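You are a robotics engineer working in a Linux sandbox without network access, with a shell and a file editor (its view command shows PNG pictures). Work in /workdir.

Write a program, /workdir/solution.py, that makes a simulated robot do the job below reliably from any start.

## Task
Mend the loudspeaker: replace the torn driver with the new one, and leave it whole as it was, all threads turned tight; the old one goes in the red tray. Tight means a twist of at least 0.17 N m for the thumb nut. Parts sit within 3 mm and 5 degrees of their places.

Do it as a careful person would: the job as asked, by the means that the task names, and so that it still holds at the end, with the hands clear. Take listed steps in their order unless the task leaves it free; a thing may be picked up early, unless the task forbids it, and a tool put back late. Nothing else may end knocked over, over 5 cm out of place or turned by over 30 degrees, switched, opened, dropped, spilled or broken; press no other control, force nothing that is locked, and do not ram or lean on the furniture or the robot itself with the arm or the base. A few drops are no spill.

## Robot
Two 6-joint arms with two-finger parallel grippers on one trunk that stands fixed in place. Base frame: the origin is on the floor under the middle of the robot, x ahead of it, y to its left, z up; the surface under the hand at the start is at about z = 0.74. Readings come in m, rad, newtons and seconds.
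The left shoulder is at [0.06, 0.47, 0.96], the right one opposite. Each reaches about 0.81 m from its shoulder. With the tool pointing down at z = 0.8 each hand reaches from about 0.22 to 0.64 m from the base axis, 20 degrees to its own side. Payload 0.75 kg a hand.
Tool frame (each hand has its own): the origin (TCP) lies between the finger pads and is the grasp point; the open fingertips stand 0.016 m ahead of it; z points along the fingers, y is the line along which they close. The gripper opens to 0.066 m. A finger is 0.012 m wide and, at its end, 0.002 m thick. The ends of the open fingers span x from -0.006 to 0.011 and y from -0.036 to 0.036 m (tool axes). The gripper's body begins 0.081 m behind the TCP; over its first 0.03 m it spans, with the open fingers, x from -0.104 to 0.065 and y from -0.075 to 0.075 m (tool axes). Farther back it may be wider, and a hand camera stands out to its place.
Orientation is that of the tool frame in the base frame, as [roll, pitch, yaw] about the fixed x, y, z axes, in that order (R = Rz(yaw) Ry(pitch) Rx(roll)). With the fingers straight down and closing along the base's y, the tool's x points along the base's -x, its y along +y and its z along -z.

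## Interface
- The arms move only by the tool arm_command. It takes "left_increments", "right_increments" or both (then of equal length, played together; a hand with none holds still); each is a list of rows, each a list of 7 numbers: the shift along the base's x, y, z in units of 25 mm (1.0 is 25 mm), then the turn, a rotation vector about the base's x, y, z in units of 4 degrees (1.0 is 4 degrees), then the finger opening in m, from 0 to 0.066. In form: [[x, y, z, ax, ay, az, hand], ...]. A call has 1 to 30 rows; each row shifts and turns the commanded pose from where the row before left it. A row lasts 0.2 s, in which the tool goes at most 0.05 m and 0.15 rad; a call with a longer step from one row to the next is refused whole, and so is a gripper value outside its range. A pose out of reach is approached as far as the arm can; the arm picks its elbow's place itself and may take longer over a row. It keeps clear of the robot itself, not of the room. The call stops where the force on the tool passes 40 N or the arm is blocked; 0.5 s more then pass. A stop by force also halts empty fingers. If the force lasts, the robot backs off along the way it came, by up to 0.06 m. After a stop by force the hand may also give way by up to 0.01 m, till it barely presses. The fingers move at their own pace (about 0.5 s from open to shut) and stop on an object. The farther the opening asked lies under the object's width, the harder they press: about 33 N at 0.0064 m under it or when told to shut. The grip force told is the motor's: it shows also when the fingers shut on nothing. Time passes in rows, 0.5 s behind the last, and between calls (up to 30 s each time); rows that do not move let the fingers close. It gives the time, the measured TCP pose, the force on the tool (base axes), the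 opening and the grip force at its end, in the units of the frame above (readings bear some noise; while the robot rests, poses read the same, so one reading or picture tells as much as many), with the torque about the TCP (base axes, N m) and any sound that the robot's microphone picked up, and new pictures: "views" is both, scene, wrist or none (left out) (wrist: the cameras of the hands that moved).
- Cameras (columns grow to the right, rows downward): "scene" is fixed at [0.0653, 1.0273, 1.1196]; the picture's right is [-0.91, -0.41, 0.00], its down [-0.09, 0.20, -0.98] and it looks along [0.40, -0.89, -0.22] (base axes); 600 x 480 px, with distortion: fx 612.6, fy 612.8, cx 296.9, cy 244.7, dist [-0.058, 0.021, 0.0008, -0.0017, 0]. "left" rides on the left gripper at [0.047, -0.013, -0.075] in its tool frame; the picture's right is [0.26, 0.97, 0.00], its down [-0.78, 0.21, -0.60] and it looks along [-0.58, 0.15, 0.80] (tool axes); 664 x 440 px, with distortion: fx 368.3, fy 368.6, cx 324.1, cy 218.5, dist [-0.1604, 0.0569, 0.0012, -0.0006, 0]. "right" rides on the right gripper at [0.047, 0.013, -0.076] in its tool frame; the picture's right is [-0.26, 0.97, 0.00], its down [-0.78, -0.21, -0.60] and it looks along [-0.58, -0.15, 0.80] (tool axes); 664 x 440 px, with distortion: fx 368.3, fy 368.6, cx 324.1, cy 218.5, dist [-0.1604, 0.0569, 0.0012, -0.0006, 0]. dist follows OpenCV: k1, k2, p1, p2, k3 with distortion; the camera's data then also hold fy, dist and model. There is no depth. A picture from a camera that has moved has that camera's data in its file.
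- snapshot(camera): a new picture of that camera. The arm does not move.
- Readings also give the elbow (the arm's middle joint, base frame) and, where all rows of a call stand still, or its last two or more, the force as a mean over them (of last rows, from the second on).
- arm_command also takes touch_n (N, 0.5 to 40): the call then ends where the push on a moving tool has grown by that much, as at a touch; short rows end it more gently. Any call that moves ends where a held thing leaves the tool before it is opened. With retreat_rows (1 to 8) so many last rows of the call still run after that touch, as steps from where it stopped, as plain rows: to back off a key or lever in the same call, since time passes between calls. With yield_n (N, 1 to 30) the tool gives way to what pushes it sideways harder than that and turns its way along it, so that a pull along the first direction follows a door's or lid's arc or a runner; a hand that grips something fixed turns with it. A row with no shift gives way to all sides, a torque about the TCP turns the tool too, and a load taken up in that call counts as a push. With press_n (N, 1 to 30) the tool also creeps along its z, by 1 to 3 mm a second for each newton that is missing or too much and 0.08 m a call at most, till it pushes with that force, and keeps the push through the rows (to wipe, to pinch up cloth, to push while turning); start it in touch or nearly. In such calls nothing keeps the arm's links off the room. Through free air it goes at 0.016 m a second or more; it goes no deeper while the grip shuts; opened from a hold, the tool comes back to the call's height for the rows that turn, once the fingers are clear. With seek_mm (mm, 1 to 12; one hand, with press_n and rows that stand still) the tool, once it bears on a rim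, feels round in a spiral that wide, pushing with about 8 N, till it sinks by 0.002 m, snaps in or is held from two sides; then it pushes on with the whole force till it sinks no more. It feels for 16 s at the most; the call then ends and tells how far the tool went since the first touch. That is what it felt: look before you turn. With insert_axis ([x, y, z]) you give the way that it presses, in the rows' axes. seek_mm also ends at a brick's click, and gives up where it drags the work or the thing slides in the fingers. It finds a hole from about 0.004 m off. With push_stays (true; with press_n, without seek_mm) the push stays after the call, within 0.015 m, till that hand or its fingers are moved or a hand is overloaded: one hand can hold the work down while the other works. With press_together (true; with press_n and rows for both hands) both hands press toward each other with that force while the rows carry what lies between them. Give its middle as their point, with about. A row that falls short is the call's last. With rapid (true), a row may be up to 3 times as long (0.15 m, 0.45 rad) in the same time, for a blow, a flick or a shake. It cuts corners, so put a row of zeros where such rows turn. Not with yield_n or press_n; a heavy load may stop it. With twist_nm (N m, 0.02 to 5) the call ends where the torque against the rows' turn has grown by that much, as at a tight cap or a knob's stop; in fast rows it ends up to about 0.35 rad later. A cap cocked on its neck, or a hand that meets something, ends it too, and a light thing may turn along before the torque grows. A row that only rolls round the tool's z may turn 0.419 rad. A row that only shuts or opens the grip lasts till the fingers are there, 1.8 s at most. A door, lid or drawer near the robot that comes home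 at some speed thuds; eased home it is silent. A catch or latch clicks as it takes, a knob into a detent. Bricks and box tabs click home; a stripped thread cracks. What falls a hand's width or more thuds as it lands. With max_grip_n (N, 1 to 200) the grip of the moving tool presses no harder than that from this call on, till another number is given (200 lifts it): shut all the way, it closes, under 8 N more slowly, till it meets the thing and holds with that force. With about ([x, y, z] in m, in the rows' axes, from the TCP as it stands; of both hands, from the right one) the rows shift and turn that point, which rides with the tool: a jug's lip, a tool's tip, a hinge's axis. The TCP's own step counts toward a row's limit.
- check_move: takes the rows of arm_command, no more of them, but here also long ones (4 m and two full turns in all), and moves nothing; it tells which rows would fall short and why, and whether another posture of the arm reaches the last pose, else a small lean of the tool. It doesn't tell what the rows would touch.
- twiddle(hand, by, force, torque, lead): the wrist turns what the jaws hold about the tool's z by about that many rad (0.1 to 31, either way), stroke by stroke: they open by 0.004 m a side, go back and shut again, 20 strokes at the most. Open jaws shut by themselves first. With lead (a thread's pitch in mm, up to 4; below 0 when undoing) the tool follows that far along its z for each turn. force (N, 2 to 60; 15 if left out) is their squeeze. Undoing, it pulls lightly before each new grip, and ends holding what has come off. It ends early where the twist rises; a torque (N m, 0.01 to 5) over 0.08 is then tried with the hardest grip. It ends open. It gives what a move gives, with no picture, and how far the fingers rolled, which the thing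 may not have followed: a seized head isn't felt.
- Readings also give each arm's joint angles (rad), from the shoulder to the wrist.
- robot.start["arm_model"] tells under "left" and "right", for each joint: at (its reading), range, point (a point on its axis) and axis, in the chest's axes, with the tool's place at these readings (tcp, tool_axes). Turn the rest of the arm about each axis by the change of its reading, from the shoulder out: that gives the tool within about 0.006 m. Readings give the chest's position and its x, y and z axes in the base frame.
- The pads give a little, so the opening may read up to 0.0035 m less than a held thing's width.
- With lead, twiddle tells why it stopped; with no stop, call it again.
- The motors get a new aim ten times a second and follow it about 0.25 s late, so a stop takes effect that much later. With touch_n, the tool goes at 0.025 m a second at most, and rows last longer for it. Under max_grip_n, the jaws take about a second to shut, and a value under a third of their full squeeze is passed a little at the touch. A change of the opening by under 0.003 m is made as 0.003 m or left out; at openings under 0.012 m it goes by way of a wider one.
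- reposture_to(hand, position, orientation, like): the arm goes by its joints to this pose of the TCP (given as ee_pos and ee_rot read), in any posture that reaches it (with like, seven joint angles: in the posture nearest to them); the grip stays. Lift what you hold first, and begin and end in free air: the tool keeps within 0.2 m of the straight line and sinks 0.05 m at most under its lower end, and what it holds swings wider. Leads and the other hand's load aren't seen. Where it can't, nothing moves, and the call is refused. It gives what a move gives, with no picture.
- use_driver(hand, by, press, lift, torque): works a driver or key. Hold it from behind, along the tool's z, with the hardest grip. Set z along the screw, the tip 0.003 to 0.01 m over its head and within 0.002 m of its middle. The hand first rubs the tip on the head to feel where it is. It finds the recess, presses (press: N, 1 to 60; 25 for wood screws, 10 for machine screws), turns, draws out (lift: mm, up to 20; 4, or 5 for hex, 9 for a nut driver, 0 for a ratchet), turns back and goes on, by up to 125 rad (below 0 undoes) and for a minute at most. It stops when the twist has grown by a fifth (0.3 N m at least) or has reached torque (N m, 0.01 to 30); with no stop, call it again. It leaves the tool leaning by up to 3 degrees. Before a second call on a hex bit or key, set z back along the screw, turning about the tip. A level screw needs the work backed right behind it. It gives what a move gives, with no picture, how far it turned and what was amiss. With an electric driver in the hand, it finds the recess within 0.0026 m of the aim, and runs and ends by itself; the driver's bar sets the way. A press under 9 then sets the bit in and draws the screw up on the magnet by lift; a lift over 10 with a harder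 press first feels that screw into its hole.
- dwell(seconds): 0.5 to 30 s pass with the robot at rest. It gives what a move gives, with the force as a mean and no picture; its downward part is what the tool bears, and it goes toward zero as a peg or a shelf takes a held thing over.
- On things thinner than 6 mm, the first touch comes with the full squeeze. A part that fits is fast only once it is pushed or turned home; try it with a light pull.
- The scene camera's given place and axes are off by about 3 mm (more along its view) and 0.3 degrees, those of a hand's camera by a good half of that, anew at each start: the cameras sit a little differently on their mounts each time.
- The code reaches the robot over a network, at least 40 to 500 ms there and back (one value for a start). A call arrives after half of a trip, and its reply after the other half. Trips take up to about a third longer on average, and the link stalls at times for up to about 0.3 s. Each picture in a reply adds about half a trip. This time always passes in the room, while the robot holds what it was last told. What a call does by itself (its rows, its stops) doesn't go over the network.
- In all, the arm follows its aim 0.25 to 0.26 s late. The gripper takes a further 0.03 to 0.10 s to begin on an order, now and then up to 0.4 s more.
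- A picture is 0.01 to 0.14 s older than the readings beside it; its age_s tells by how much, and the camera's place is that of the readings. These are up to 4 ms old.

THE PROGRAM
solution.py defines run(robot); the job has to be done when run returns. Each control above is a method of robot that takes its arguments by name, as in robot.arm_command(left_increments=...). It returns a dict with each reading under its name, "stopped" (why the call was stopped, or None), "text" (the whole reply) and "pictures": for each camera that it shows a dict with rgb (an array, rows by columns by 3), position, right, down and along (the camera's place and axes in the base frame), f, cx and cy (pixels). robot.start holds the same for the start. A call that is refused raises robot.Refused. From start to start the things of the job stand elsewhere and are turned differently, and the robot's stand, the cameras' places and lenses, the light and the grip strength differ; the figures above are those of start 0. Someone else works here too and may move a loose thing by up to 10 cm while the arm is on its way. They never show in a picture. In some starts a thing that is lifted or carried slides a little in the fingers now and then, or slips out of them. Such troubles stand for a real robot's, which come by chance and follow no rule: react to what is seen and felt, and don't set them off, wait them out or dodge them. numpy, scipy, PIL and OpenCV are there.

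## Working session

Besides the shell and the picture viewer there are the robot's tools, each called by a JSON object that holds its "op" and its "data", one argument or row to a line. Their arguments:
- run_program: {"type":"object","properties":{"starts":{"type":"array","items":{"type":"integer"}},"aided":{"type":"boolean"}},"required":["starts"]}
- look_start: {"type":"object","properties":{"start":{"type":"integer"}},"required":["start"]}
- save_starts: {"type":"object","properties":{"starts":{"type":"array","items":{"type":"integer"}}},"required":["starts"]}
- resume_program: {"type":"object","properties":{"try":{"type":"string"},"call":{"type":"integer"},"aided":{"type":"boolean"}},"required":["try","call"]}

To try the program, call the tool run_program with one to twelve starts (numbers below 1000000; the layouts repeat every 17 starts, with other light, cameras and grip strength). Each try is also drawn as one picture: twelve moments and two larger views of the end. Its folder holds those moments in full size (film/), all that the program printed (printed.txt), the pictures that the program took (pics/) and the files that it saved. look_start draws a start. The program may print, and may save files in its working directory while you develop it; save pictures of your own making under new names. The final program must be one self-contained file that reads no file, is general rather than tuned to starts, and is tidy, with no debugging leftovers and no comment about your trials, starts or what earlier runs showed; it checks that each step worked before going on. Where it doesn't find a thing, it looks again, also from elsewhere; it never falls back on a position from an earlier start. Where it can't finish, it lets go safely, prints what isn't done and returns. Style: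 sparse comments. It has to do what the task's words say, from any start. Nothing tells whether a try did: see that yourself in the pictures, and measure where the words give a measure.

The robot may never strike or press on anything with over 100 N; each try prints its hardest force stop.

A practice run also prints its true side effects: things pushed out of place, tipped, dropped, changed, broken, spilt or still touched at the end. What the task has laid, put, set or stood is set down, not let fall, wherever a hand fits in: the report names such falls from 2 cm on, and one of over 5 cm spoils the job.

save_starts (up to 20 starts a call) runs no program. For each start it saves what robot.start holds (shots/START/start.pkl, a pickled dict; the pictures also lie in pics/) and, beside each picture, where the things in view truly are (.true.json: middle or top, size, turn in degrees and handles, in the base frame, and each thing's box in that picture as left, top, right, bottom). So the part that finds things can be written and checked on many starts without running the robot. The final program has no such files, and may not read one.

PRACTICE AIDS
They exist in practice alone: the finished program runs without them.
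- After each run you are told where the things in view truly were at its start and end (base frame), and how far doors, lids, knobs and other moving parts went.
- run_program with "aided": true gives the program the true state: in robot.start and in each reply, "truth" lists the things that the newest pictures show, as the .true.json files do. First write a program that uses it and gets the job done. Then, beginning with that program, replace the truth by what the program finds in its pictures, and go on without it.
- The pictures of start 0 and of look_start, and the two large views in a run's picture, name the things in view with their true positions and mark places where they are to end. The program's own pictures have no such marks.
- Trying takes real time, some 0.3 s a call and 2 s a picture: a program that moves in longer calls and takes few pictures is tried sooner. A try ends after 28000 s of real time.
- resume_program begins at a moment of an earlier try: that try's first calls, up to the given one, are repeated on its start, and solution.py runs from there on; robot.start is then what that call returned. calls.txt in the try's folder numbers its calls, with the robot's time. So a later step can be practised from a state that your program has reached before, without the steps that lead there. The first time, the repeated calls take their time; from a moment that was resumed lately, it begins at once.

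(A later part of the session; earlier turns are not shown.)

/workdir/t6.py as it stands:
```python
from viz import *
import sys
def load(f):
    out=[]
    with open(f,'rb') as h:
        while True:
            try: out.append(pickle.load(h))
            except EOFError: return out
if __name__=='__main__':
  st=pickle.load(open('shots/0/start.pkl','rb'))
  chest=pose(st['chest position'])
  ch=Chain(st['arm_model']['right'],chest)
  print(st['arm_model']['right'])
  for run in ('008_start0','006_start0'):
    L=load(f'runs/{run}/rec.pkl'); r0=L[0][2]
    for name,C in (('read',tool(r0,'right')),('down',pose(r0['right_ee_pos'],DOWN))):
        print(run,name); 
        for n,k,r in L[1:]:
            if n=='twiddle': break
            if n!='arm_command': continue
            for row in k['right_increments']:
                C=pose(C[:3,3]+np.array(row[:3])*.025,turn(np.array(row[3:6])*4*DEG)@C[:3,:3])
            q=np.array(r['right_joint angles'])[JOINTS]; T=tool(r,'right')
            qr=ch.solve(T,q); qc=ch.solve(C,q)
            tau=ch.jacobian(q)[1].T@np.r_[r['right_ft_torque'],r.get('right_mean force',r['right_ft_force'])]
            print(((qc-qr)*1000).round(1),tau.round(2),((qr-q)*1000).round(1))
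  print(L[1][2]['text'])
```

```bash
cd /workdir && sed -n '/===== torn/,/===== sleeve_on1/p' runs/022_start10/log.txt | sed 's/ T\[.*\] w/ w/; s/arm_ //; s/ dq \[[^]]*\]//' | cut -c1-190
```

```text
===== torn
  #159 t299 repo r n1 d[0 0 0] r0  -> [ 264.3 -402.6 1021.5] F[1.2 0.5 1.2] w27.2 g0
--- grasp torn driver left lean 0 rel -50 headings -50 -20 gaps 18.9 20.0 0.0s
  #160 t303 l n13 d[ 139.3 -361.2  -96.2] r33  -> [411.4  39.5 919.5] F[-3.1  4.9 -0.5] w35.6 g0
      miss [-2.9  0.  -0.1] [-0.   0.1  0. ] lag [ -2. -17.   4.   1.  -3.   2.] sag [-22.  -5.  -0.]
  look #161 l 1.6s cab 0.80/182 jump [ 0.07 -0.04 -0.09 |  -0.39   0.16  -0.29] rn:0.71/106 rs:0.86/6 td:0.66/558
  #162 t304 l n1 d[-2.6  3.3 -0.2] r1  -> [409.8  41.4 918.7] F[ 0.8 -1.6  0.9] w35.6 g0
      corr [ 0.1  0.1  0.4 -3.1 -0.3  0. ] > [ 0.1 -0.8 -0.1 -0.5 -0.2  0.7] cmd [  0.  -0.   0.  -0.  21. -11.] got [ 0.  4. -5.  2. 17. -8.] lag [ -2. -22.  10.  -0.   0.  -1.]
    sink from [ -0.5   0.2 -56.6]
  #163 t306 l n6 d[  0.9  -1.3 -53.1] r1  -> [409.4  41.7 870.8] F[-0.2 -0.6  0.7] w32.0 g0
      miss [ 0.2 -0.2  0.2] [-0.2 -0.4  0. ] lag [ -2. -14.  13.   1. -15.   0.] sag [-24.  -1.  -4.]
  #164 t307 l n1 d[-0.6  0.7 -6. ] r1  -> [408.4  42.5 865.4] F[-0.5 -1.   0.8] w32.0 g0
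  #165 t308 l n1 d[ 1.6 -2.  -1.9] r1  -> [408.1  42.6 859.8] F[-2.4  3.5 -0.1] w32.0 g0
      corr [-0.2 -0.5 -0.   0.9  0.1 -2. ] > [-0.1 -0.9 -0.1  1.3  0.2  3.6] cmd [ -0.   4.  -0.   0. -15.   0.] got [ 0. 11. -1.  1. -3. -1.] lag [ -1. -11.  -2.   1. -11.   2.]
    sink True [ 0.9 -0.7  2.7]
  #166 t309 l n1 d[ 1.7 -2.1 18.2] r2  -> [409.   41.6 862. ] F[ 2.2 -3.1 -2.8] w32.0 g0
      corr [-0.1 -0.9 -0.1  1.1  0.2  2.7] > [-0.1 -0.4 -0.1 -0.3  0.2  0.6] cmd [  0. -33.   0.  -0.  -0.  -0.] got [ 0. -4.  0.  0. -5. -1.] lag [ -2. -40.  -2.   1.  -6.   3.]
  #167 t310 l n2 d[0. 0. 0.] r0  -> [409.   41.9 862.4] F[ 1.6 -1.9 -0.4] w20.4 g33
  #168 t312 l n7 d[-0.7  2.2 59. ] r0  -> [407.8  42.4 909.7] F[ 1.7 -1.6 -5.1] w20.4 g33
      miss [1.5 0.7 9.5] [-0.2 -0.7  0.4] lag [  3. -49. -23.   6.  11.  -1.] sag [-28.  -6.   0.]
  look #169 l 1.8s cab 0.78/123 jump [ 0.11 -0.13 -0.04 |  -0.19  -0.19   0.00] rn:0.71/56 rs:0.59/40 td:0.68/720 
      held torn driver [ 0.24 -0.01 -49.56 |   2.32   0.05  13.25] in cab [ 0.36  0.54 -0.28 |  -0.84   0.84  48.24]
  #170 t314 l n4 d[-39.6   3.3  44.8] r1  -> [372.1  42.  961.1] F[ 4.1 -5.8 -3.9] w20.4 g33
      miss [1.2 1.7 5.9] [ 0.  -0.7  0.1] lag [  0. -49.  -6.   3.   6.  -1.] sag [-30.  -9.   1.]
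  #171 t317 l n10 d[ 22.7 304.7  -6.8] r30  -> [393.1 348.4 969.2] F[ 3.4 -1.6 -4.1] w20.4 g33
      miss [ 0.8 -2.1 -3.3] [-0.2  0.6 -0.2] lag [ -2. -32.  -5.   2.  -2.   2.] sag [-26. -10.   1.]
  look #172 l 1.6s cab 0.42/29 jump [ 0.00 -0.00  0.00 |  -0.00  -0.00   0.00] td:0.67/718 
      held torn driver [ 0.32  0.02 -49.56 |   2.35   0.07  13.27] in cab [-0.20 -0.58 30.53 | -20.43 301.91 108.31]
  #173 t319 l n6 d[   2.6   -4.1 -150.4] r2  -> [395.2 345.6 828.2] F[-0.3 -0.2 -2.1] w20.4 g33
      miss [-0.9 -1.  -1.5] [ 0.   0.5 -0.2] lag [-5. -6. -5.  1.  3. -1.] sag [-24. -11.   3.]
    sink from [ -1.2  -0.6 -21.5]
  #174 t321 l n3 d[  1.4  -1.7 -16.7] r0  -> [394.7 344.3 811.2] F[ 0.3 -0.3 -3.7] w20.4 g32
      miss [ 1.   0.3 -0.2] [ 0.2 -0.2 -0.1] lag [-6. -7. -5. -5. -5. -4.] sag [-23. -11.   2.]
  #175 t321 l n1 d[-0.2  0.1 -4. ] r0  -> [394.9 344.  807.8] F[-0.2 -0.4 -2.8] w20.4 g33
      corr [ 0.2 -0.2 -0.1 -0.3  0.4 -4. ] > [ 0.2 -0.4 -0.1 -0.5  0.5 -0.5] cmd [ 0. 11.  0.  0. -7.  0.] got [-1. 10. -1. -2. -7. -2.] lag [-5. -6. -4. -3. -5. -3.]
  #176 t322 l n1 d[-1.5  0.6 -3.8] r1  -> [395.1 343.9 806.5] F[-1.2  2.   6.7] w20.4 g33
  #177 t323 l n1 d[-1.   0.4 -2.5] r0  -> [395.1 343.9 806.4] F[-0.3  1.5 10.1] w20.4 g33
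  #178 t324 l n1 d[-1.   0.4 -2.3] r0  -> [395.3 343.9 806.2] F[-2.   1.8 16.2] w20.4 g33
  #179 t325 l n1 d[-3.1  1.2 -2.1] r1  -> [395.3 343.8 806.1] F[-0.8  1.1 16.6] w20.4 g33
      corr [ 0.1 -0.4 -0.1 -2.3  0.5 -2.2] > [ 0.1 -0.5 -0.1 -2.3  0.6 -2.1] cmd [-0.  6.  0. -0. 12. -0.] got [-0.  1. -2.  0.  2.  1.] lag [-5. 18. -2. -1.  9. -1.]
    sink False [-0.7  0.8  0.9]
  #180 t326 l n3 d[0. 0. 3.] r0  -> [390.4 345.2 800.7] F[-0.4  0.1  0.4] w32.4 g0
  #181 t328 l n5 d[ 7.9 -2.8 54.4] r2  -> [392.8 344.8 844.4] F[ 0.8 -0.6 -2.3] w32.4 g0
      miss [-3.4 -0.3 -4.5] [-0.1  0.6  0. ] lag [ -2. -29. -11.   3.   1.   4.] sag [-20.  -8.  -0.]
  look #182 l 1.5s cab 0.00/0 jump [ 0.00 -0.00 -0.00 |  -0.00   0.00   0.00] gg:0.90/5 td:0.72/628
  #183 t330 l n5 d[-2.   1.2 77. ] r0  -> [393.5 344.3 920.6] F[ 0.5 -0.3 -2.6] w32.4 g0
      miss [-1.8  0.7 -2.8] [0.1 0.7 0.3] lag [ -1. -28. -14.   1.   8.  -2.] sag [-18.  -7.   1.]
     TRUTH torn driver [0.393, 0.346, 0.779] -62.0 0
     TRUTH loudspeaker cabinet [0.409, 0.049, 0.816] -91.0 0
=== CHECKPOINT torn at call 183, wall 459 {'reposture_to': 12, 'arm_command': 375, 'snapshot': 52}
===== new
  #185 t332 repo l n1 d[0 0 0] r0  -> [ 271.6  399.5 1019.7] F[ 2.  -0.3  0.3] w32.4 g0
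--- grasp new driver right lean 18 rel 30 headings 21 30 gaps 20.0 9.6 0.2s
  #186 t334 r n7 d[ 91.9 180.8 -48.9] r18  -> [ 352.3 -225.3  970.4] F[-1.5 -1.8  0.6] w36.0 g0
      miss [ 2.3 -0.9 -2.5] [-0.   0.4 -0. ] lag [ -1.  -3. -10.  -1. -11.  -1.] sag [-26.   4.  -8.]
  look #187 r 1.7s cab 0.59/131 jump [ 0.07  0.08  0.34 |  -0.53   0.22  -1.64] rn:0.66/60 nd:0.78/179
  #188 t337 r n5 d[  -0.5   -4.4 -137.2] r1  -> [ 352.8 -226.1  837. ] F[-0.5  0.9  2. ] w36.0 g0
      miss [ 2.9 -1.7 -0.6] [-0.1  0.1 -0.4] lag [-6. -2. -0. -3. -8.  5.] sag [-22.  -0.  -6.]
  look #189 r 1.6s cab 0.75/12 jump [ 0.00 -0.00 -0.00 |   0.00   0.00   0.00] nd:0.71/737
  #190 t338 r n1 d[ 3.6  1.8 -0.7] r1  -> [ 356.1 -224.9  835.7] F[-0.3 -0.4  1.4] w36.0 g0
      corr [-0.1  0.1 -0.6  4.  -1.3 -0. ] > [-0.1  1.1  0.3  0.6 -0.1  1.3] cmd [ -0.   6.  -0. -24. -22.  30.] got [ -1.   7.   1. -21. -21.  35.] lag [-5. -3. -1. -6. -9. -0.]
    sink from [  0.5   0.3 -34.7]
  #191 t340 r n3 d[  5.8   5.3 -21.7] r0  -> [ 359.6 -222.5  810.7] F[-2.6 -1.8  1. ] w32.0 g0
      miss [-0.8  0.4 -1. ] [0.1 0.5 0.1] lag [ -5.  -5. -12.   5.  -2. -10.] sag [-21.  -0.  -3.]
  #192 t340 r n1 d[-1.1 -1.  -4.1] r1  -> [ 359.6 -223.1  807.3] F[-2.4 -1.5  2. ] w32.0 g0
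  #193 t341 r n1 d[-1.1 -1.1 -4. ] r1  -> [ 359.2 -223.3  804.7] F[-1.5 -1.   0.5] w32.0 g0
  #194 t342 r n1 d[-1.9 -0.8 -2. ] r1  -> [ 358.  -224.2  802.2] F[-2.1 -1.5  1. ] w32.0 g0
      corr [ 0.2 -0.2  0.  -2.1  0.7 -2. ] > [-0.2 -0.7 -0.  -0.5  0.5  0.5] cmd [ -0.   4.  -0.  13.   6. -11.] got [ -4.   6.   0.  21.   1. -22.] lag [-1. -4. -9.  1.  5. -0.]
    sink True [-1.1 -0.3 -0.8]
  #195 t344 r n2 d[0. 0. 0.] r0  -> [ 357.8 -224.7  802.1] F[-1.3 -1.4  0.2] w20.4 g33
  #196 t346 r n9 d[ -3.4   0.3 177. ] r3  -> [ 353.4 -224.6  965.2] F[ 0.4  1.2 -6.3] w20.4 g33
      miss [ 3.  -1.8  1.1] [-0.2 -0.3 -0.2] lag [ -1. -30. -17.  -4.  -1.   2.] sag [-19.  -3.  -4.]
  look #197 r 1.8s cab 0.49/144 jump [ 0.04  0.01 -0.23 |  -0.03   0.11   0.33] rn:0.65/53 nd:0.57/750 
      held new driver [ 4.31 15.67 28.95 |   4.69   0.11  14.27] in cab [ 0.54 -1.46 -7.48 | -52.43 -271.98 103.02]
  #198 t349 r n9 d[ 17.8 271.3  -6.8] r8  -> [373.   45.2 960.1] F[-3.3 -5.8 -5. ] w20.4 g33
      miss [ 3.2 -0.3  8.4] [ 0.1 -1.   0.1] lag [  0.   1. -49.  -1.  13.  -4.] sag [-17. -16.   1.]
  #199 t350 r n3 d[ 37.7   1.6 -44.5] r1  -> [410.9  43.1 915.5] F[-4.3 -5.2 -5.3] w20.4 g33
      miss [2.9 3.3 5.1] [ 0.  -0.4  0.2] lag [  3.  14. -74.   2.  21.  -5.] sag [-11. -32.   9.]
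  look #200 r 1.8s cab 0.54/71 jump [-0.16 -0.06  0.09 |   0.07  -1.12  -0.14] ln:0.70/47 nd:0.60/748 
      held new driver [ 4.17 15.87 28.91 |   4.74   0.07  14.30] in cab [-0.13  0.50 -0.36 |   1.09  -3.39  51.98]
  #201 t352 r n1 d[-1.3  3.   4. ] r1  -> [411.1  47.4 918.2] F[-2.6 -6.3 -4.6] w20.4 g32
      corr [-0.3 -0.4  0.2  2.2  2.8  5. ] > [-0.6  0.3  0.1 -1.5  0.5  2.3] cmd [  4.  -0. -11.  -0.  -0.   0.] got [  2.  13. -32.   4.   6.  -1.] lag [  5.   1. -53.  -1.  15.  -4.]
    sink from [ -1.3  -1.  -11.7]
  #202 t353 r n1 d[-0.1 -0.2 -4.9] r0  -> [410.1  48.8 913.5] F[-3.6 -6.7 -4.8] w20.4 g33
  #203 t354 r n1 d[-0.3 -2.7 -5.3] r1  -> [409.2  46.6 907.2] F[-3.  -5.8 -4.9] w20.4 g33
      corr [-0.5 -0.2 -0.1 -1.6 -1.1 -2. ] > [-0.3 -0.9 -0.2  0.8 -0.5  4.3] cmd [ 0. -0. 16. -6. -0.  0.] got [-0. -3. 24. -2. -9. -1.] lag [  3.  -6. -41.  -5.  13.  -1.]
    sink True [ 0.7  0.1 -0.6]
  look #204 r 1.5s cab 0.53/101 jump [-0.18 -0.08 -0.11 |   0.03   0.21  -0.54] ln:0.76/70 nd:0.59/749 
      held new driver [ 4.17 15.90 28.91 |   4.75   0.08  14.27] in cab [-0.40  0.87  0.22 |  -0.68  -0.44  44.19]
  #205 t355 r n1 d[ 1.4  2.4 15.3] r2  -> [411.3  49.1 913.8] F[ 1.9  2.3 -3.7] w20.4 g33
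      corr [-0.5 -0.8 -0.3  1.1 -0.3  2.8] > [-0.5  0.3  0.2 -2.4  0.  -3.8] cmd [  0. -23.   0.  -0. -11.   8.] got [  0.   1. -20.  -3.   1.   8.] lag [  3. -30. -21.  -3.   0.  -1.]
  #206 t356 r n1 d[ -2.8  -4.8 -25. ] r3  -> [409.2  46.2 901. ] F[-2.2 -4.7 -4.7] w20.4 g33
      corr [-0.5  0.3  0.2 -2.4  0.  -3.8] > [-0.3 -2.1 -0.4  1.7 -0.   9.3] cmd [ 0. 38.  0. -0. 22. -6.] got [  0.  36. -33.   1.  37. -15.] lag [  2. -28.  12.  -4. -15.   8.]
  #207 t357 r n1 d[ 0.4  0.6 10.9] r1  -> [409.2  46.2 896.8] F[ 4.2  5.5 -5. ] w20.4 g33
      corr [-0.3 -2.1 -0.4  1.7 -0.   9.3] > [-0.2 -2.2 -0.2  1.7 -0.  13.5] cmd [  0. -17.   0.  -0.  -0.   7.] got [  1.   2.  11.  -2. -10.   4.] lag [  2. -47.   1.  -2.  -5.  11.]
  #208 t358 r n1 d[ 0.3  0.5 14. ] r1  -> [409.   46.3 899.2] F[ 4.6  6.9 -7.8] w20.4 g33
      corr [-0.2 -2.2 -0.2  1.7 -0.  13.5] > [-0.3 -2.2 -0.2  1.8 -0.3 11.1] cmd [  0. -22.   0.  -0.  -0.   4.] got [ -0.   1. -11.   2.   9.  -1.] lag [  2. -71.  12.  -4. -14.  16.]
  #209 t359 r n1 d[ 0.1  0.2 12.4] r1  -> [409.1  46.1 897.7] F[ 7.6 10.9 -8.4] w20.4 g33
      corr [-0.3 -2.2 -0.2  1.8 -0.3 11.1] > [-0.2 -2.1  0.1  1.8 -0.1 12.6] cmd [  0. -20.   0.  -0.  -0.   4.] got [  0.  -5.  14.  -2. -11.   7.] lag [  2. -86.  -2.  -2.  -4.  12.]
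  #210 t360 r n1 d[ 0.   0.  13.6] r1  -> [408.8  46.1 900.3] F[  7.8  12.6 -10.1] w20.4 g33
      corr [-0.2 -2.1  0.1  1.8 -0.1 12.6] > [-0.2 -2.1  0.2  2.  -0.3 10. ] cmd [  0. -22.   0.  -0.  -0.   0.] got [  1.   1. -10.  -0.  10.   1.] lag [   1. -109.    8.   -2.  -13.   11.]
    sink from [1.2 1.2 6. ]
    sink True [1.2 1.2 6. ]
  look #211 r 1.8s cab 0.65/118 jump [-0.16 -0.04 -0.11 |  -0.11  -0.11   0.08] ln:0.73/102 nd:0.57/742 
      held new driver [ 3.93 16.03 28.04 |   4.66   0.06  14.35] in cab [-1.39  1.56  0.71 |  -0.96  -1.16  36.82]
    sink from [  1.    1.2 -36.8]
  #212 t362 r n5 d[  2.8   5.1 -35.6] r2  -> [410.2  47.3 863.7] F[11.5 18.7 -0.5] w20.4 g33
      miss [-0.1  0.4  7.4] [-0.1 -0.8  0.3] lag [   4. -105.   -2.   -6.   -7.    6.] sag [-28. -24.   5.]
    sink True [-0.7 -0.5 -0.2]
  #213 t363 r n3 d[0. 0. 3.] r0  -> [410.7  47.  864.2] F[11.9 18.9 -3.8] w32.4 g0
  #214 t364 r n2 d[-2.6 -3.8  6.7] r4  -> [410.8  48.4 930. ] F[-2.2 -5.3 -0.5] w32.4 g0
      miss [-1.  -0.7 -9. ] [-0.2  0.8 -0.1] lag [  3.  -5. -22.  -2.   5.  -1.] sag [-28. -21.   3.]
  look #215 r 1.5s cab 0.64/279 jump [-0.08 -0.06 -0.20 |   0.16  -0.22  -0.17] ln:0.64/12 nd:0.70/595
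     TRUTH new driver [0.409, 0.049, 0.836] 89.0 0
     TRUTH loudspeaker cabinet [0.409, 0.049, 0.816] -91.0 0
=== CHECKPOINT new at call 215, wall 510 {'reposture_to': 13, 'arm_command': 411, 'snapshot': 62}
===== sleeve_on1
```

```bash
cd /workdir && sed -n '/===== tight1/,/===== nut_on0/p;/===== tight0/,$p' runs/022_start10/log.txt | sed 's/arm_ //; s/ dq \[[^]]*\]//; s/ cmd \[.*//' | cut -c1-200 | grep -v "miss\|TRUTH"
```

```text
===== tight1
  #326 t494 r n7 d[0. 0. 0.] r158  -> [407.1 -19.8 898.2] F[1.3 3.1 0.5] T[-0.02, 0.07, 0.0] w36.8 g0
  #327 t495 r n1 d[ 1.5 -1.4 19.8] r2  -> [407.5 -21.8 903.8] F[ 5.   6.2 -0.9] T[-0.03, 0.01, 0.02] w36.8 g0
      corr [-0.7 -1.2 -0.   0.3 -1.7  9.5] > [-0.2 -1.1 -0.4  1.6 -0.1  3.9]
  #328 t496 r n1 d[1.5 2.  4.1] r1  -> [408.7 -20.1 908.1] F[ 0.5  0.1 -1.6] T[0.04, -0.09, 0.02] w36.8 g0
      corr [-0.2 -1.1 -0.4  1.6 -0.1  3.9] > [-0.3 -0.3 -0.1 -0.6 -0.2 -0.4]
  #329 t503 r n30 d[0. 0. 0.] r0 {'twist_nm': 0.12} -> [408.8 -19.1 910.3] F[4.9 5.8 0.6] T[-0.03, 0.03, -0.02] w35.6 g0
  look #330 r 1.5s cab 0.76/141 jump [ 0.15  0.07 -0.59 |  -0.35  -0.27  -0.38] rn:0.62/162 rs:0.46/15 gg:0.61/817 nd:0.67/433
  #331 t505 r n1 d[-3.4 -4.4 -9.3] r2  -> [404.7 -23.7 902.4] F[-0.8  0.2 -1. ] T[0.01, -0.05, -0.02] w35.6 g0
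      corr [ 0.   0.3  0.  -2.8  0.3 -4. ] > [-0.  -1.5 -0.4  3.7 -0.1  4. ]
  #332 t506 r n1 d[3.3 4.3 7.4] r2  -> [407.5 -21.  904.8] F[ 2.4  2.4 -1.2] T[-0.06, 0.03, -0.03] w35.6 g0
      corr [-0.  -1.5 -0.4  3.7 -0.1  4. ] > [ 0.  -0.2 -0.  -0.4  0.5  1.6]
  #333 t513 r n30 d[0. 0. 0.] r0 {'twist_nm': 0.12} -> [408.4 -19.1 908.2] F[ 3.9  5.7 -0.3] T[-0.04, 0.05, -0.01] w36.0 g0
  #334 t514 r n1 d[ -2.   -2.6 -17.1] r2  -> [406.1 -20.9 905.1] F[0.7 1.7 1.2] T[-0.03, -0.02, 0.06] w36.0 g0
      corr [ 0.1  0.7  0.  -2.6  0.  -2.6] > [-0.1 -0.2 -0.4  0.4 -0.7  0.5]
  #335 t521 r n30 d[0. 0. 0.] r0 {'twist_nm': 0.12} -> [407.4 -21.9 899.7] F[ 1.7  3.2 -0.7] T[-0.01, 0.07, 0.0] w35.6 g0
  look #336 r 1.5s cab 0.77/129 jump [ 0.09  0.05 -0.22 |  -0.38  -0.18   0.13] rn:0.63/175 rs:0.50/18 gg:0.59/732 nd:0.67/416
  #337 t522 r n1 d[-0.7  1.8 14.6] r2  -> [406.5 -21.9 901.5] F[ 1.9  3.  -1.8] T[0.05, -0.02, 0.0] w35.6 g0
      corr [ 0.  -0.8  0.  -0.   1.2  5.2] > [-0.2 -1.  -0.3  0.6  0.5  3.4]
  #338 t523 r n1 d[0.1 0.1 3.6] r1  -> [406.5 -21.4 906.6] F[ 1.7  3.  -1.5] T[0.02, -0.02, -0.02] w35.6 g0
      corr [-0.2 -1.  -0.3  0.6  0.5  3.4] > [-0.2 -0.5  0.   0.1  0.2 -1.7]
  #339 t530 r n30 d[0. 0. 0.] r0 {'twist_nm': 0.12} -> [405.9 -21.  909. ] F[ 1.5  0.7 -1.1] T[-0.01, -0.04, 0.02] w35.6 g0
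  #340 t531 r n1 d[ -0.7  -0.9 -18.2] r2  -> [406.5 -20.7 906.3] F[1.7 0.8 1.4] T[-0.05, 0.03, 0.01] w35.6 g0
      corr [-0.5 -0.1 -0.   0.1 -0.6 -4.9] > [-0.5 -0.  -0.1 -0.6 -0.3 -2.2]
  #341 t538 r n30 d[0. 0. 0.] r0 {'twist_nm': 0.12} -> [406.9 -21.2 903.4] F[1.2 2.1 0.9] T[-0.03, 0.1, -0.02] w36.0 g0
  look #342 r 1.5s cab 0.74/138 jump [-0.02  0.06 -0.21 |   0.06  -0.64  -0.10] rn:0.64/167 rs:0.42/17 gg:0.59/751 nd:0.67/428
  #343 t546 r n30 d[0. 0. 0.] r0 {'twist_nm': 0.12} -> [405.5 -20.8 900.9] F[2.  2.8 1.1] T[0.07, 0.03, 0.0] w36.0 g0
  #344 t550 r n30 d[0. 0. 0.] r0 {'twist_nm': 0.12} -> [405.7 -21.9 898.8] F[1.9 3.4 0.7] T[-0.05, 0.06, 0.02] w35.6 g0 stopped in row 16 (right hand): the torque grew by the amount asked; the command
  #345 t551 r n2 d[0. 0. 0.] r0  -> [405.6 -22.1 898.3] F[ 0.7  1.1 -0.1] T[-0.01, 0.01, 0.02] w35.6 g0
  look #346 r 1.6s cab 0.74/194 jump [ 0.24 -0.03  0.09 |   0.16   0.01   0.59] rn:0.64/175 gg:0.62/684 nd:0.71/281
  #347 t554 r n8 d[0. 0. 0.] r177  -> [405.7 -22.  893.7] F[3.3 4.6 0.4] T[-0.03, 0.06, 0.0] w35.6 g0
  look #348 r 1.6s cab 0.50/406 jump [-0.03  0.02 -0.20 |   0.14   0.57   0.45] rn:0.61/180 ls:0.53/13 rs:0.52/23 gg:0.64/714 nd:0.61/335
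  #349 t556 r n1 d[ 3.9  5.  16.9] r3  -> [408.5 -19.1 902.4] F[ 2.1  2.8 -1.4] T[-0.07, 0.04, 0.01] w35.6 g0
      corr [-0.5 -1.1  0.   2.3  0.4  8.7] > [-0.4  0.7  0.2 -2.1  0.8 -0.1]
  #350 t557 r n1 d[-2.8 -0.3 -0.1] r1  -> [408.3 -19.1 904.3] F[ 3.3  3.5 -1.2] T[0.1, 0.0, 0.03] w35.6 g0
      corr [-0.4  0.7  0.2 -2.1  0.8 -0.1] > [-0.4  0.8  0.3 -2.   0.6 -2.1]
  #351 t558 r n1 d[ -1.7  -2.1 -16.3] r2  -> [407.  -20.1 904.7] F[0.2 1.3 0.9] T[-0.04, -0.01, 0.01] w35.6 g0
      corr [-0.4  0.8  0.3 -2.   0.6 -2.1] > [-0.5  0.4  0.2 -0.3  0.2 -2.5]
  #352 t559 r n2 d[0. 0. 0.] r0  -> [407.  -20.2 904.6] F[2.  2.2 2.3] T[-0.05, -0.02, 0.01] w23.2 g33
  #353 t560 r n1 d[0. 0. 0.] r8  -> [407.2 -20.  904.5] F[4.6 3.6 4.6] T[-0.02, 0.01, 0.31] w23.2 g33
  #354 t561 r n1 d[0. 0. 0.] r1  -> [407.3 -19.9 904.4] F[3.8 4.6 7.3] T[-0.05, -0.02, 0.31] w23.2 g33
  #355 t562 r n2 d[0. 0. 0.] r0  -> [406.3 -20.8 902.7] F[1.8 2.1 2. ] T[-0.05, 0.06, 0.02] w36.4 g0
  #356 t563 r n4 d[-0.8 -1.  33.3] r0  -> [405.8 -21.5 937.7] F[-4.2 -5.3 -0.5] T[0.06, -0.07, -0.01] w36.4 g0
=== CHECKPOINT tight1 at call 356, wall 772 {'reposture_to': 18, 'arm_command': 621, 'snapshot': 97}
===== nut_on0
===== tight0
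  #378 t592 l n8 d[0. 0. 0.] r165  -> [409.  110.8 903.8] F[0.8 0.1 0.9] T[0.04, 0.04, 0.0] w37.2 g0
  #379 t592 l n1 d[ 0.2 -1.5 14.7] r2  -> [409.4 110.5 905.7] F[ 2.4 -1.8 -1.7] T[0.01, -0.05, 0.01] w37.2 g0
      corr [-0.5 -2.2 -0.   0.8 -0.9  3.4] > [-0.6 -1.9 -0.5  0.2 -1.   1.6]
  #380 t600 l n30 d[0. 0. 0.] r0 {'twist_nm': 0.12} -> [409.5 109.2 909.8] F[ 2.1 -2.2 -0.1] T[0.03, 0.02, -0.03] w35.6 g0
  look #381 l 1.7s cab 0.80/183 jump [-0.16  0.20  0.05 |  -1.56   0.32  -0.09] ln:0.67/158 ls:0.06/10 gg:0.64/873 nd:0.70/365
  #382 t601 l n1 d[ -4.    3.3 -16.5] r3  -> [407.1 111.2 905. ] F[0.6 1.  0.4] T[-0.03, -0.09, -0.01] w35.6 g0
      corr [-0.5 -1.4  0.  -2.9 -0.5 -3.7] > [-0.3 -2.6 -0.8  0.5 -0.1  1. ]
  #383 t602 l n1 d[ 0.9 -0.9 14.7] r2  -> [406.5 111.7 904.8] F[ 2.5 -2.9 -0.2] T[0.0, 0.01, 0.0] w35.6 g0
      corr [-0.3 -2.6 -0.8  0.5 -0.1  1. ] > [-0.2 -2.9 -0.4  1.3  0.   1.2]
  #384 t603 l n1 d[ 1.2 -1.3  1.6] r1  -> [406.7 111.5 905.1] F[ 1.  -1.3 -1.3] T[0.07, 0.01, -0.02] w35.6 g0
      corr [-0.2 -2.9 -0.4  1.3  0.   1.2] > [-0.3 -2.8 -0.4  1.  -0.   0.9]
  #385 t604 l n1 d[ 0.8 -0.9  1.4] r1  -> [408.  110.4 907.6] F[ 2.5 -3.2 -1.2] T[0.03, 0.06, 0.02] w35.6 g0
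      corr [-0.3 -2.8 -0.4  1.  -0.   0.9] > [-0.3 -2.  -0.2 -0.8 -0.2 -1.5]
  #386 t611 l n30 d[0. 0. 0.] r0 {'twist_nm': 0.12} -> [407.9 110.4 908.6] F[ 0.8 -1.  -0.7] T[0.06, 0.01, 0.0] w36.0 g0
  #387 t612 l n1 d[ -1.    1.1 -17.5] r2  -> [408.5 109.8 904.5] F[-0.4 -0.4  1.5] T[0.09, 0.03, -0.02] w36.0 g0
      corr [-0.2 -1.9 -0.  -0.8 -0.1 -3.4] > [-0.2 -2.  -0.5 -1.6 -0.1  0.8]
  #388 t612 l n1 d[-1.1  1.2 -0. ] r1  -> [407.3 111.  902.4] F[-1.6  1.4  1.3] T[-0.06, -0.03, -0.02] w36.0 g0
      corr [-0.2 -2.  -0.5 -1.6 -0.1  0.8] > [-0.1 -2.6 -0.5  0.2 -0.1  2.8]
  #389 t613 l n1 d[ 0.9 -0.9 14.2] r2  -> [406.4 112.  902.7] F[ 0.3 -0.3 -0.5] T[-0.03, -0.05, 0.0] w36.0 g0
      corr [-0.1 -2.6 -0.5  0.2 -0.1  2.8] > [-0.2 -3.  -0.1  1.6 -0.1  2.5]
  #390 t614 l n1 d[ 1.2 -1.2  3. ] r1  -> [407.5 111.6 905.4] F[ 2.3 -2.  -0.1] T[0.03, 0.02, 0.01] w36.0 g0
      corr [-0.2 -3.  -0.1  1.6 -0.1  2.5] > [-0.2 -2.6  0.   0.5 -0.6 -0.2]
  #391 t621 l n30 d[0. 0. 0.] r0 {'twist_nm': 0.12} -> [408.3 110.5 907.9] F[-0.1 -0.3 -1.1] T[-0.01, -0.02, 0.01] w35.6 g0
  look #392 l 1.9s cab 0.80/192 jump [-0.10  0.08  0.52 |   0.25   0.39  -0.20] ln:0.65/159 ls:0.48/9 gg:0.66/846 nd:0.70/357
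  #393 t623 l n1 d[ -2.8   2.9 -19. ] r3  -> [406.7 112.3 901.1] F[-1.1  1.7  0.5] T[-0.06, 0.0, 0.01] w35.6 g0
      corr [-0.3 -2.   0.  -1.5 -0.3 -3.9] > [-0.4 -3.3 -0.7  1.2 -0.4  2.9]
  #394 t624 l n1 d[ 2.  -2.1 14. ] r2  -> [406.7 112.  901.2] F[ 1.6 -2.1 -0.5] T[0.05, 0.01, -0.01] w35.6 g0
      corr [-0.4 -3.3 -0.7  1.2 -0.4  2.9] > [-0.3 -3.3 -0.3  1.  -0.2  2.8]
  #395 t625 l n1 d[ 0.7 -0.8  3.3] r1  -> [407.  110.8 903.5] F[ 0.6 -1.2 -1.8] T[0.03, -0.01, 0.01] w35.6 g0
      corr [-0.3 -3.3 -0.3  1.  -0.2  2.8] > [-0.2 -2.8 -0.3 -0.2  0.4  0.5]
  #396 t626 l n1 d[ 0.  0. -0.] r0  -> [407.1 110.7 903.8] F[ 1.7 -1.7 -1.4] T[0.01, -0.02, 0.0] w35.6 g0
      corr [-0.2 -2.8 -0.3 -0.2  0.4  0.5] > [-0.3 -2.7 -0.3 -0.3  0.4  0.3]
  #397 t632 l n30 d[0. 0. 0.] r0 {'twist_nm': 0.12} -> [407.8 110.4 906.1] F[ 1.  -1.1 -0.6] T[0.01, -0.06, 0.01] w35.6 g0
  #398 t633 l n1 d[ -1.    1.1 -17.2] r2  -> [407.3 111.  901.5] F[-0.9  2.1  0.8] T[0.02, -0.01, -0.02] w35.6 g0
      corr [-0.2 -2.1  0.  -1.2  0.1 -2.8] > [-0.3 -2.7 -0.6 -0.3  0.1  1.8]
  #399 t634 l n1 d[ 0.9 -0.9 13.8] r2  -> [407.6 110.7 903. ] F[ 1.5 -1.  -1. ] T[0.06, 0.02, 0.0] w35.6 g0
      corr [-0.3 -2.7 -0.6 -0.3  0.1  1.8] > [-0.2 -2.6 -0.6 -0.7  0.1  0.3]
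  #400 t635 l n1 d[ 0.  0. -0.] r0  -> [407.7 110.6 903.2] F[ 0.4  0.2 -0.7] T[-0.04, -0.06, 0.04] w35.6 g0
      corr [-0.2 -2.6 -0.6 -0.7  0.1  0.3] > [-0.2 -2.6 -0.2 -0.8  0.1  0.1]
  #401 t636 l n1 d[-0. -0.  0.] r0  -> [407.7 110.5 903.4] F[ 0.8 -0.8 -1.3] T[-0.01, -0.07, 0.02] w35.6 g0
      corr [-0.2 -2.6 -0.2 -0.8  0.1  0.1] > [-0.2 -2.6 -0.2 -0.9  0.1 -0.1]
  #402 t643 l n30 d[0. 0. 0.] r0 {'twist_nm': 0.12} -> [408.1 110.7 904.3] F[ 1.7 -1.3 -1. ] T[-0.03, 0.01, 0.0] w35.6 g0
  look #403 l 1.6s cab 0.79/176 jump [-0.04  0.11  0.18 |   0.07   0.18  -0.09] ln:0.63/158 ls:0.38/10 gg:0.64/842 nd:0.71/368
  #404 t644 l n1 d[ -2.8   2.9 -15.7] r3  -> [406.4 112.6 900.8] F[-1.7  1.3 -0.4] T[-0.03, -0.02, 0.0] w35.6 g0
      corr [-0.3 -2.4 -0.  -1.3 -0.2 -1.9] > [-0.3 -3.4 -0.5  1.5 -0.3  1.5]
  #405 t645 l n1 d[ 2.2 -2.3 14.3] r2  -> [407.  112.  900.9] F[ 0.8 -1.8 -1.8] T[0.02, 0.03, 0.0] w35.6 g0
      corr [-0.3 -3.4 -0.5  1.5 -0.3  1.5] > [-0.3 -3.1 -0.5  0.6 -0.3  1.4]
  #406 t646 l n1 d[ 0.1 -0.1  2.3] r0  -> [406.8 112.1 901.3] F[ 0.9 -0.6 -2. ] T[-0.06, -0.06, -0.04] w35.6 g0
      corr [-0.3 -3.1 -0.5  0.6 -0.3  1.4] > [-0.3 -3.1 -0.5  0.8 -0.3  1. ]
  #407 t647 l n1 d[ 0.7 -0.7  1.6] r0  -> [407.2 110.9 903.2] F[ 0.7 -1.2 -1.1] T[0.06, 0.01, -0.01] w35.6 g0
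      corr [-0.3 -3.1 -0.5  0.8 -0.3  1. ] > [-0.2 -2.7  0.2 -0.4  0.3 -0.8]
  #408 t654 l n30 d[0. 0. 0.] r0 {'twist_nm': 0.12} -> [407.4 110.4 904.6] F[ 2.4 -1.9 -1.3] T[0.06, 0.04, -0.03] w35.6 g0
  #409 t655 l n1 d[ -1.1   1.2 -17.9] r2  -> [407.4 110.5 901.5] F[-0.9  1.8  1.4] T[0.04, 0.02, -0.03] w35.6 g0
      corr [-0.3 -2.2 -0.  -1.   0.5 -3. ] > [-0.3 -2.6 -0.3 -0.9  0.4  0.1]
  #410 t656 l n1 d[0. 0. 0.] r0  -> [407.6 110.4 901. ] F[-1.   0.7  1.1] T[0.06, 0.05, -0.02] w35.6 g0
      corr [-0.3 -2.6 -0.3 -0.9  0.4  0.1] > [-0.2 -2.6 -0.3 -1.1  0.3  0.6]
  #411 t657 l n1 d[-1.3  1.3 -0. ] r1  -> [406.  112.4 898.3] F[-3.1  2.6  0. ] T[-0.05, -0.03, -0.03] w35.6 g0
      corr [-0.2 -2.6 -0.3 -1.1  0.3  0.6] > [-0.3 -3.5 -0.3  1.6  0.1  3.2]
  #412 t658 l n1 d[ 1.8 -1.9 13.6] r2  -> [407.2 111.3 899.2] F[ 1.3 -2.  -1.2] T[0.0, 0.04, 0.01] w35.6 g0
      corr [-0.3 -3.5 -0.3  1.6  0.1  3.2] > [-0.3 -2.9 -0.3 -0.1 -0.   2.4]
  #413 t665 l n30 d[0. 0. 0.] r0 {'twist_nm': 0.12} -> [407.  111.  901.7] F[ 1.4 -0.8 -1.3] T[0.05, 0.0, -0.02] w36.0 g0
  look #414 l 1.6s cab 0.78/169 jump [-0.03  0.05 -0.37 |  -0.66  -0.24   0.05] ln:0.63/159 ls:0.32/10 gg:0.63/836 nd:0.70/373
  #415 t667 l n6 d[0. 0. 0.] r133  -> [407.3 110.5 902.1] F[ 2.5 -2.2 -0.6] T[0.07, 0.01, 0.01] w36.0 g0
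  look #416 l 1.5s cab 0.79/132 jump [-0.16 -0.23  0.20 |   0.81  -0.09  -0.33] ln:0.61/164 ls:0.46/14 gg:0.54/534 td:0.73/139 nd:0.64/313
  #417 t669 l n1 d[ 2.6 -0.2  0.1] r1  -> [408.5 110.6 902.1] F[ 1.5 -1.1 -1.6] T[0.07, 0.05, -0.04] w36.0 g0
      corr [-0.  -2.8 -0.   0.8  1.2 -1.1] > [ 0.  -2.5  0.2 -0.   0.2 -1. ]
  #418 t670 l n1 d[-0.  0. -0.] r1  -> [409.5 109.9 902.1] F[ 1.3 -1.9 -1. ] T[-0.04, -0.02, -0.02] w36.0 g0
      corr [ 0.  -2.5  0.2 -0.   0.2 -1. ] > [-0.  -2.2 -0.1 -1.3 -0.  -1. ]
  #419 t670 l n1 d[-1.2  1.2 -0.1] r0  -> [408.6 111.4 902.2] F[ 1.6 -0.6 -1.1] T[-0.07, -0.01, 0.0] w36.0 g0
      corr [-0.  -2.2 -0.1 -1.3 -0.  -1. ] > [-0.  -2.5 -0.4  0.4 -0.4 -1.1]
  #420 t671 l n1 d[ 1.6 -1.6  0.1] r1  -> [409.  111.  902.4] F[ 0.4 -0.2 -1.1] T[0.06, 0.04, 0.01] w36.0 g0
      corr [-0.  -2.5 -0.4  0.4 -0.4 -1.1] > [-0.  -2.4 -0.3 -0.1 -0.4 -1.3]
  #421 t673 l n2 d[0. 0. 0.] r0  -> [409.  110.3 902.6] F[ 0.6 -0.7 -0.6] T[0.06, 0.07, -0.01] w23.2 g33
  #422 t674 l n1 d[0. 0. 0.] r8  -> [408.9 110.2 902.7] F[-1.2  0.   0.5] T[0.04, -0.15, 0.15] w23.2 g33
  #423 t674 l n1 d[0. 0. 0.] r3  -> [408.8 110.1 902.7] F[-1.9  0.9 -1.2] T[0.08, -0.15, 0.2] w23.2 g33
  #424 t675 l n1 d[0. 0. 0.] r3  -> [408.8 110.  902.7] F[-0.8 -0.6  0.5] T[-0.07, 0.16, 0.23] w23.2 g33
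  #425 t676 l n1 d[0. 0. 0.] r3  -> [408.7 109.9 902.7] F[-2.1  1.9 -0.1] T[0.04, -0.13, 0.28] w23.2 g33
  #426 t677 l n1 d[0. 0. 0.] r1  -> [408.7 109.9 902.7] F[-2.6  1.1  0.2] T[0.03, -0.13, 0.24] w23.2 g32
  #427 t678 l n2 d[0. 0. 0.] r0  -> [409.3 109.6 903.3] F[-1.1  0.8 -2.2] T[-0.04, -0.05, 0.03] w36.4 g0
  #428 t680 l n5 d[-0.1  0.2 44.6] r0  -> [410.6 109.3 941.3] F[ 0.  -0.5 -2.7] T[-0.07, -0.05, -0.01] w36.4 g0
=== CHECKPOINT tight0 at call 428, wall 922 {'reposture_to': 20, 'arm_command': 751, 'snapshot': 109}
===== end
  #429 t682 repo l n1 d[0 0 0] r0  -> [ 272.6  398.6 1020.7] F[ 0.9 -1.5  1.8] T[-0.03, 0.1, 0.0] w36.4 g0
  #430 t683 repo r n1 d[0 0 0] r0  -> [ 267.5 -402.1 1020.6] F[-0.9 -0.1  2.2] T[-0.1, 0.05, 0.0] w36.4 g0
=== CHECKPOINT end at call 430, wall 924 {'reposture_to': 23, 'arm_command': 751, 'snapshot': 109}
```

```bash
cd /workdir && cat mont.py viz.py rep.py && ls shots/0 shots/0/pics && python3 mont.py v/m_scene.jpg 5 0.62 $(for i in $(seq 0 16); do ls shots/$i/pics/*scene.png; done)
```

```text
import sys,cv2,numpy as np
def mont(out,files,cols=2,scale=1.0,crop=None):
    ims=[]
    for f in files:
        im=cv2.imread(f) if isinstance(f,str) else f
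        if crop: im=im[crop[1]:crop[3],crop[0]:crop[2]]
        if ims and not crop: im=cv2.resize(im,(ims[0].shape[1],ims[0].shape[0]))
        else: im=cv2.resize(im,None,fx=scale,fy=scale,interpolation=cv2.INTER_CUBIC if scale>1 else cv2.INTER_AREA)
        im=im.copy()
        if isinstance(f,str): cv2.putText(im,f.split('/')[-1][:-4],(3,im.shape[0]-5),0,0.45,(0,255,0),1)
        ims.append(im)
    while len(ims)%cols: ims.append(np.zeros_like(ims[0]))
    cv2.imwrite(out,np.vstack([np.hstack(ims[i:i+cols]) for i in range(0,len(ims),cols)]))
if __name__=='__main__':
    crop=None; a=sys.argv[1:]
    if a[3].count(',')==3: crop=list(map(int,a.pop(3).split(',')))
    mont(a[0],a[3:],int(a[1]),float(a[2]),crop)
from lib import *
import pickle
from mont import mont
np.set_printoptions(suppress=True,linewidth=200,precision=3)
def overlay(fit,k=0,scale=2,gamma=0.6,crop=None):
    pic,cam,_=fit.views[k]
    im=(255*(pic.rgb[:,:,::-1]/255.)**gamma).astype(np.uint8); 
    cs,_=cv2.findContours(pic.covered,cv2.RETR_LIST,cv2.CHAIN_APPROX_NONE); im=im.copy(); cv2.drawContours(im,cs,-1,(255,100,0),1)
    im=cv2.resize(im,None,fx=scale,fy=scale,interpolation=cv2.INTER_CUBIC)
    for c,n,o in fit.outlines():
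        if o.picture is not pic: continue
        o.search(3); m,a=o.misses(fit.between(c,n),1.0)
        for (u,v),g in zip(o.pixels,a):
            cv2.circle(im,(int(((u+.5)*scale-.5)*16),int(((v+.5)*scale-.5)*16)),12 if scale<3 else 18,(0,255,0) if g>0.25 else (0,0,255),-1,cv2.LINE_AA,4)
    if crop: im=im[int(crop[1]*scale):int(crop[3]*scale),int(crop[0]*scale):int(crop[2]*scale)]
    return im
def tool(r,h): return pose(r[h+'_ee_pos'],Rotation.from_euler('xyz',r[h+'_ee_rot']).as_matrix())
def f6(T): v=six_of(T); return '[%5.2f %5.2f %5.2f | %6.2f %6.2f %6.2f]'%(*(v[:3]/DEG),*(v[3:]/MM))
def heat(views,curve,A,B,occl=True):
    """views: (pic, part_in_camera, occluders); curve(a,b)->(points,tangents) in mm"""
    H=np.zeros((len(B),len(A))); N=H.copy()
    pts=[[curve(a,b) for a in A] for b in B]
    P=np.array([[c[0] for c in row] for row in pts])*MM; Tn=np.array([[c[1] for c in row] for row in pts])
    sh=P.shape[:3]; P=P.reshape(-1,3); Tn=Tn.reshape(-1,3)
    for pic,T,oc in views:
        Pc=apply(T,P); px=pic.project(Pc); n=unit(pic.project(Pc+Tn@T[:3,:3].T*1e-4)-px)[:,::-1]*[1,-1]
        ok=pic.shows(Pc)
        for s,w in oc:
            l=inv(w); ok[ok]=~s.hides(l[:3,3],apply(l,Pc[ok]))
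        def smp(q): 
            q=q.reshape(sh[0]*sh[1],sh[2],2); return pic.sample(pic.soft,q)
        g=(np.sqrt(((smp(px+.5*n)-smp(px-.5*n))**2).mean(2))/(smp(px+2*n)+smp(px-2*n)).mean(2)*2).reshape(-1); g=g/(g+.15)
        H+=(g*ok).reshape(sh).sum(2); N+=ok.reshape(sh).sum(2)
    return H/(N+0.02*N.max()+1e-9)
def peaks(H,A,B,n=10):
    from scipy.ndimage import maximum_filter,gaussian_filter
    H=gaussian_filter(H,0.7); m=(H==maximum_filter(H,5)); idx=sorted(zip(-H[m],*np.nonzero(m)))[:n]
    return ' '.join('(%.1f,%.1f:%.2f)'%(A[j],B[i],-v) for v,i,j in sorted(idx,key=lambda t:t[2]))
def ring(r,z,x=0,y=0,n=40):
    a=np.linspace(0,2*np.pi,n,endpoint=False)+.03; return np.c_[x+r*np.cos(a),y+r*np.sin(a),z+0*a],np.c_[-np.sin(a),np.cos(a),0*a]
def seg(a,b,n=10):
    a=np.array(a,float);b=np.array(b,float); return np.linspace(a,b,n),np.tile(unit(b-a),(n,1))
from t6 import *
import lib
class Dummy:
    def __init__(s,start): s.start=dec(start)
def dec(r):
    r=dict(r); r['pictures']={c:dict(p,rgb=cv2.imdecode(p['rgb'],1)) for c,p in r.get('pictures',{}).items()}; return r
def truth(r,name): return [t for t in r['truth'] if name in t['name'] and 'centre' in t]
def fresh(L):
    b=Job(Dummy(L[0][2])); c=truth(L[0][2],'cabinet')[0]
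    b.calibration.set_cabinet(level((*c['centre'][:2],.85),(c['yaw']+90)*DEG),.0005,.0003,.003); return b
def steps(b,L,first=0):
    """yields (n, arm, picture) for each snapshot"""
    for i,(name,k,r) in enumerate(L):
        if i==0: continue
        if name=='snapshot':
            if k['camera']=='scene': continue
            arm=b.arms[k['camera']=='right']; p=Picture(dec(r)['pictures'][k['camera']]); p.cover(arm.mount(),arm.width); yield i+first,arm,p
        else:
            h=k.get('hand') or next((x[:-11] for x in k if x.endswith('_increments')),None)
            if h: b.arms[h=='right'].take(r)
shots/0:
pics
start.pkl

shots/0/pics:
000_left.json
000_left.png
000_left.true.json
000_right.json
000_right.png
000_right.true.json
000_scene.json
000_scene.png
000_scene.true.json
```

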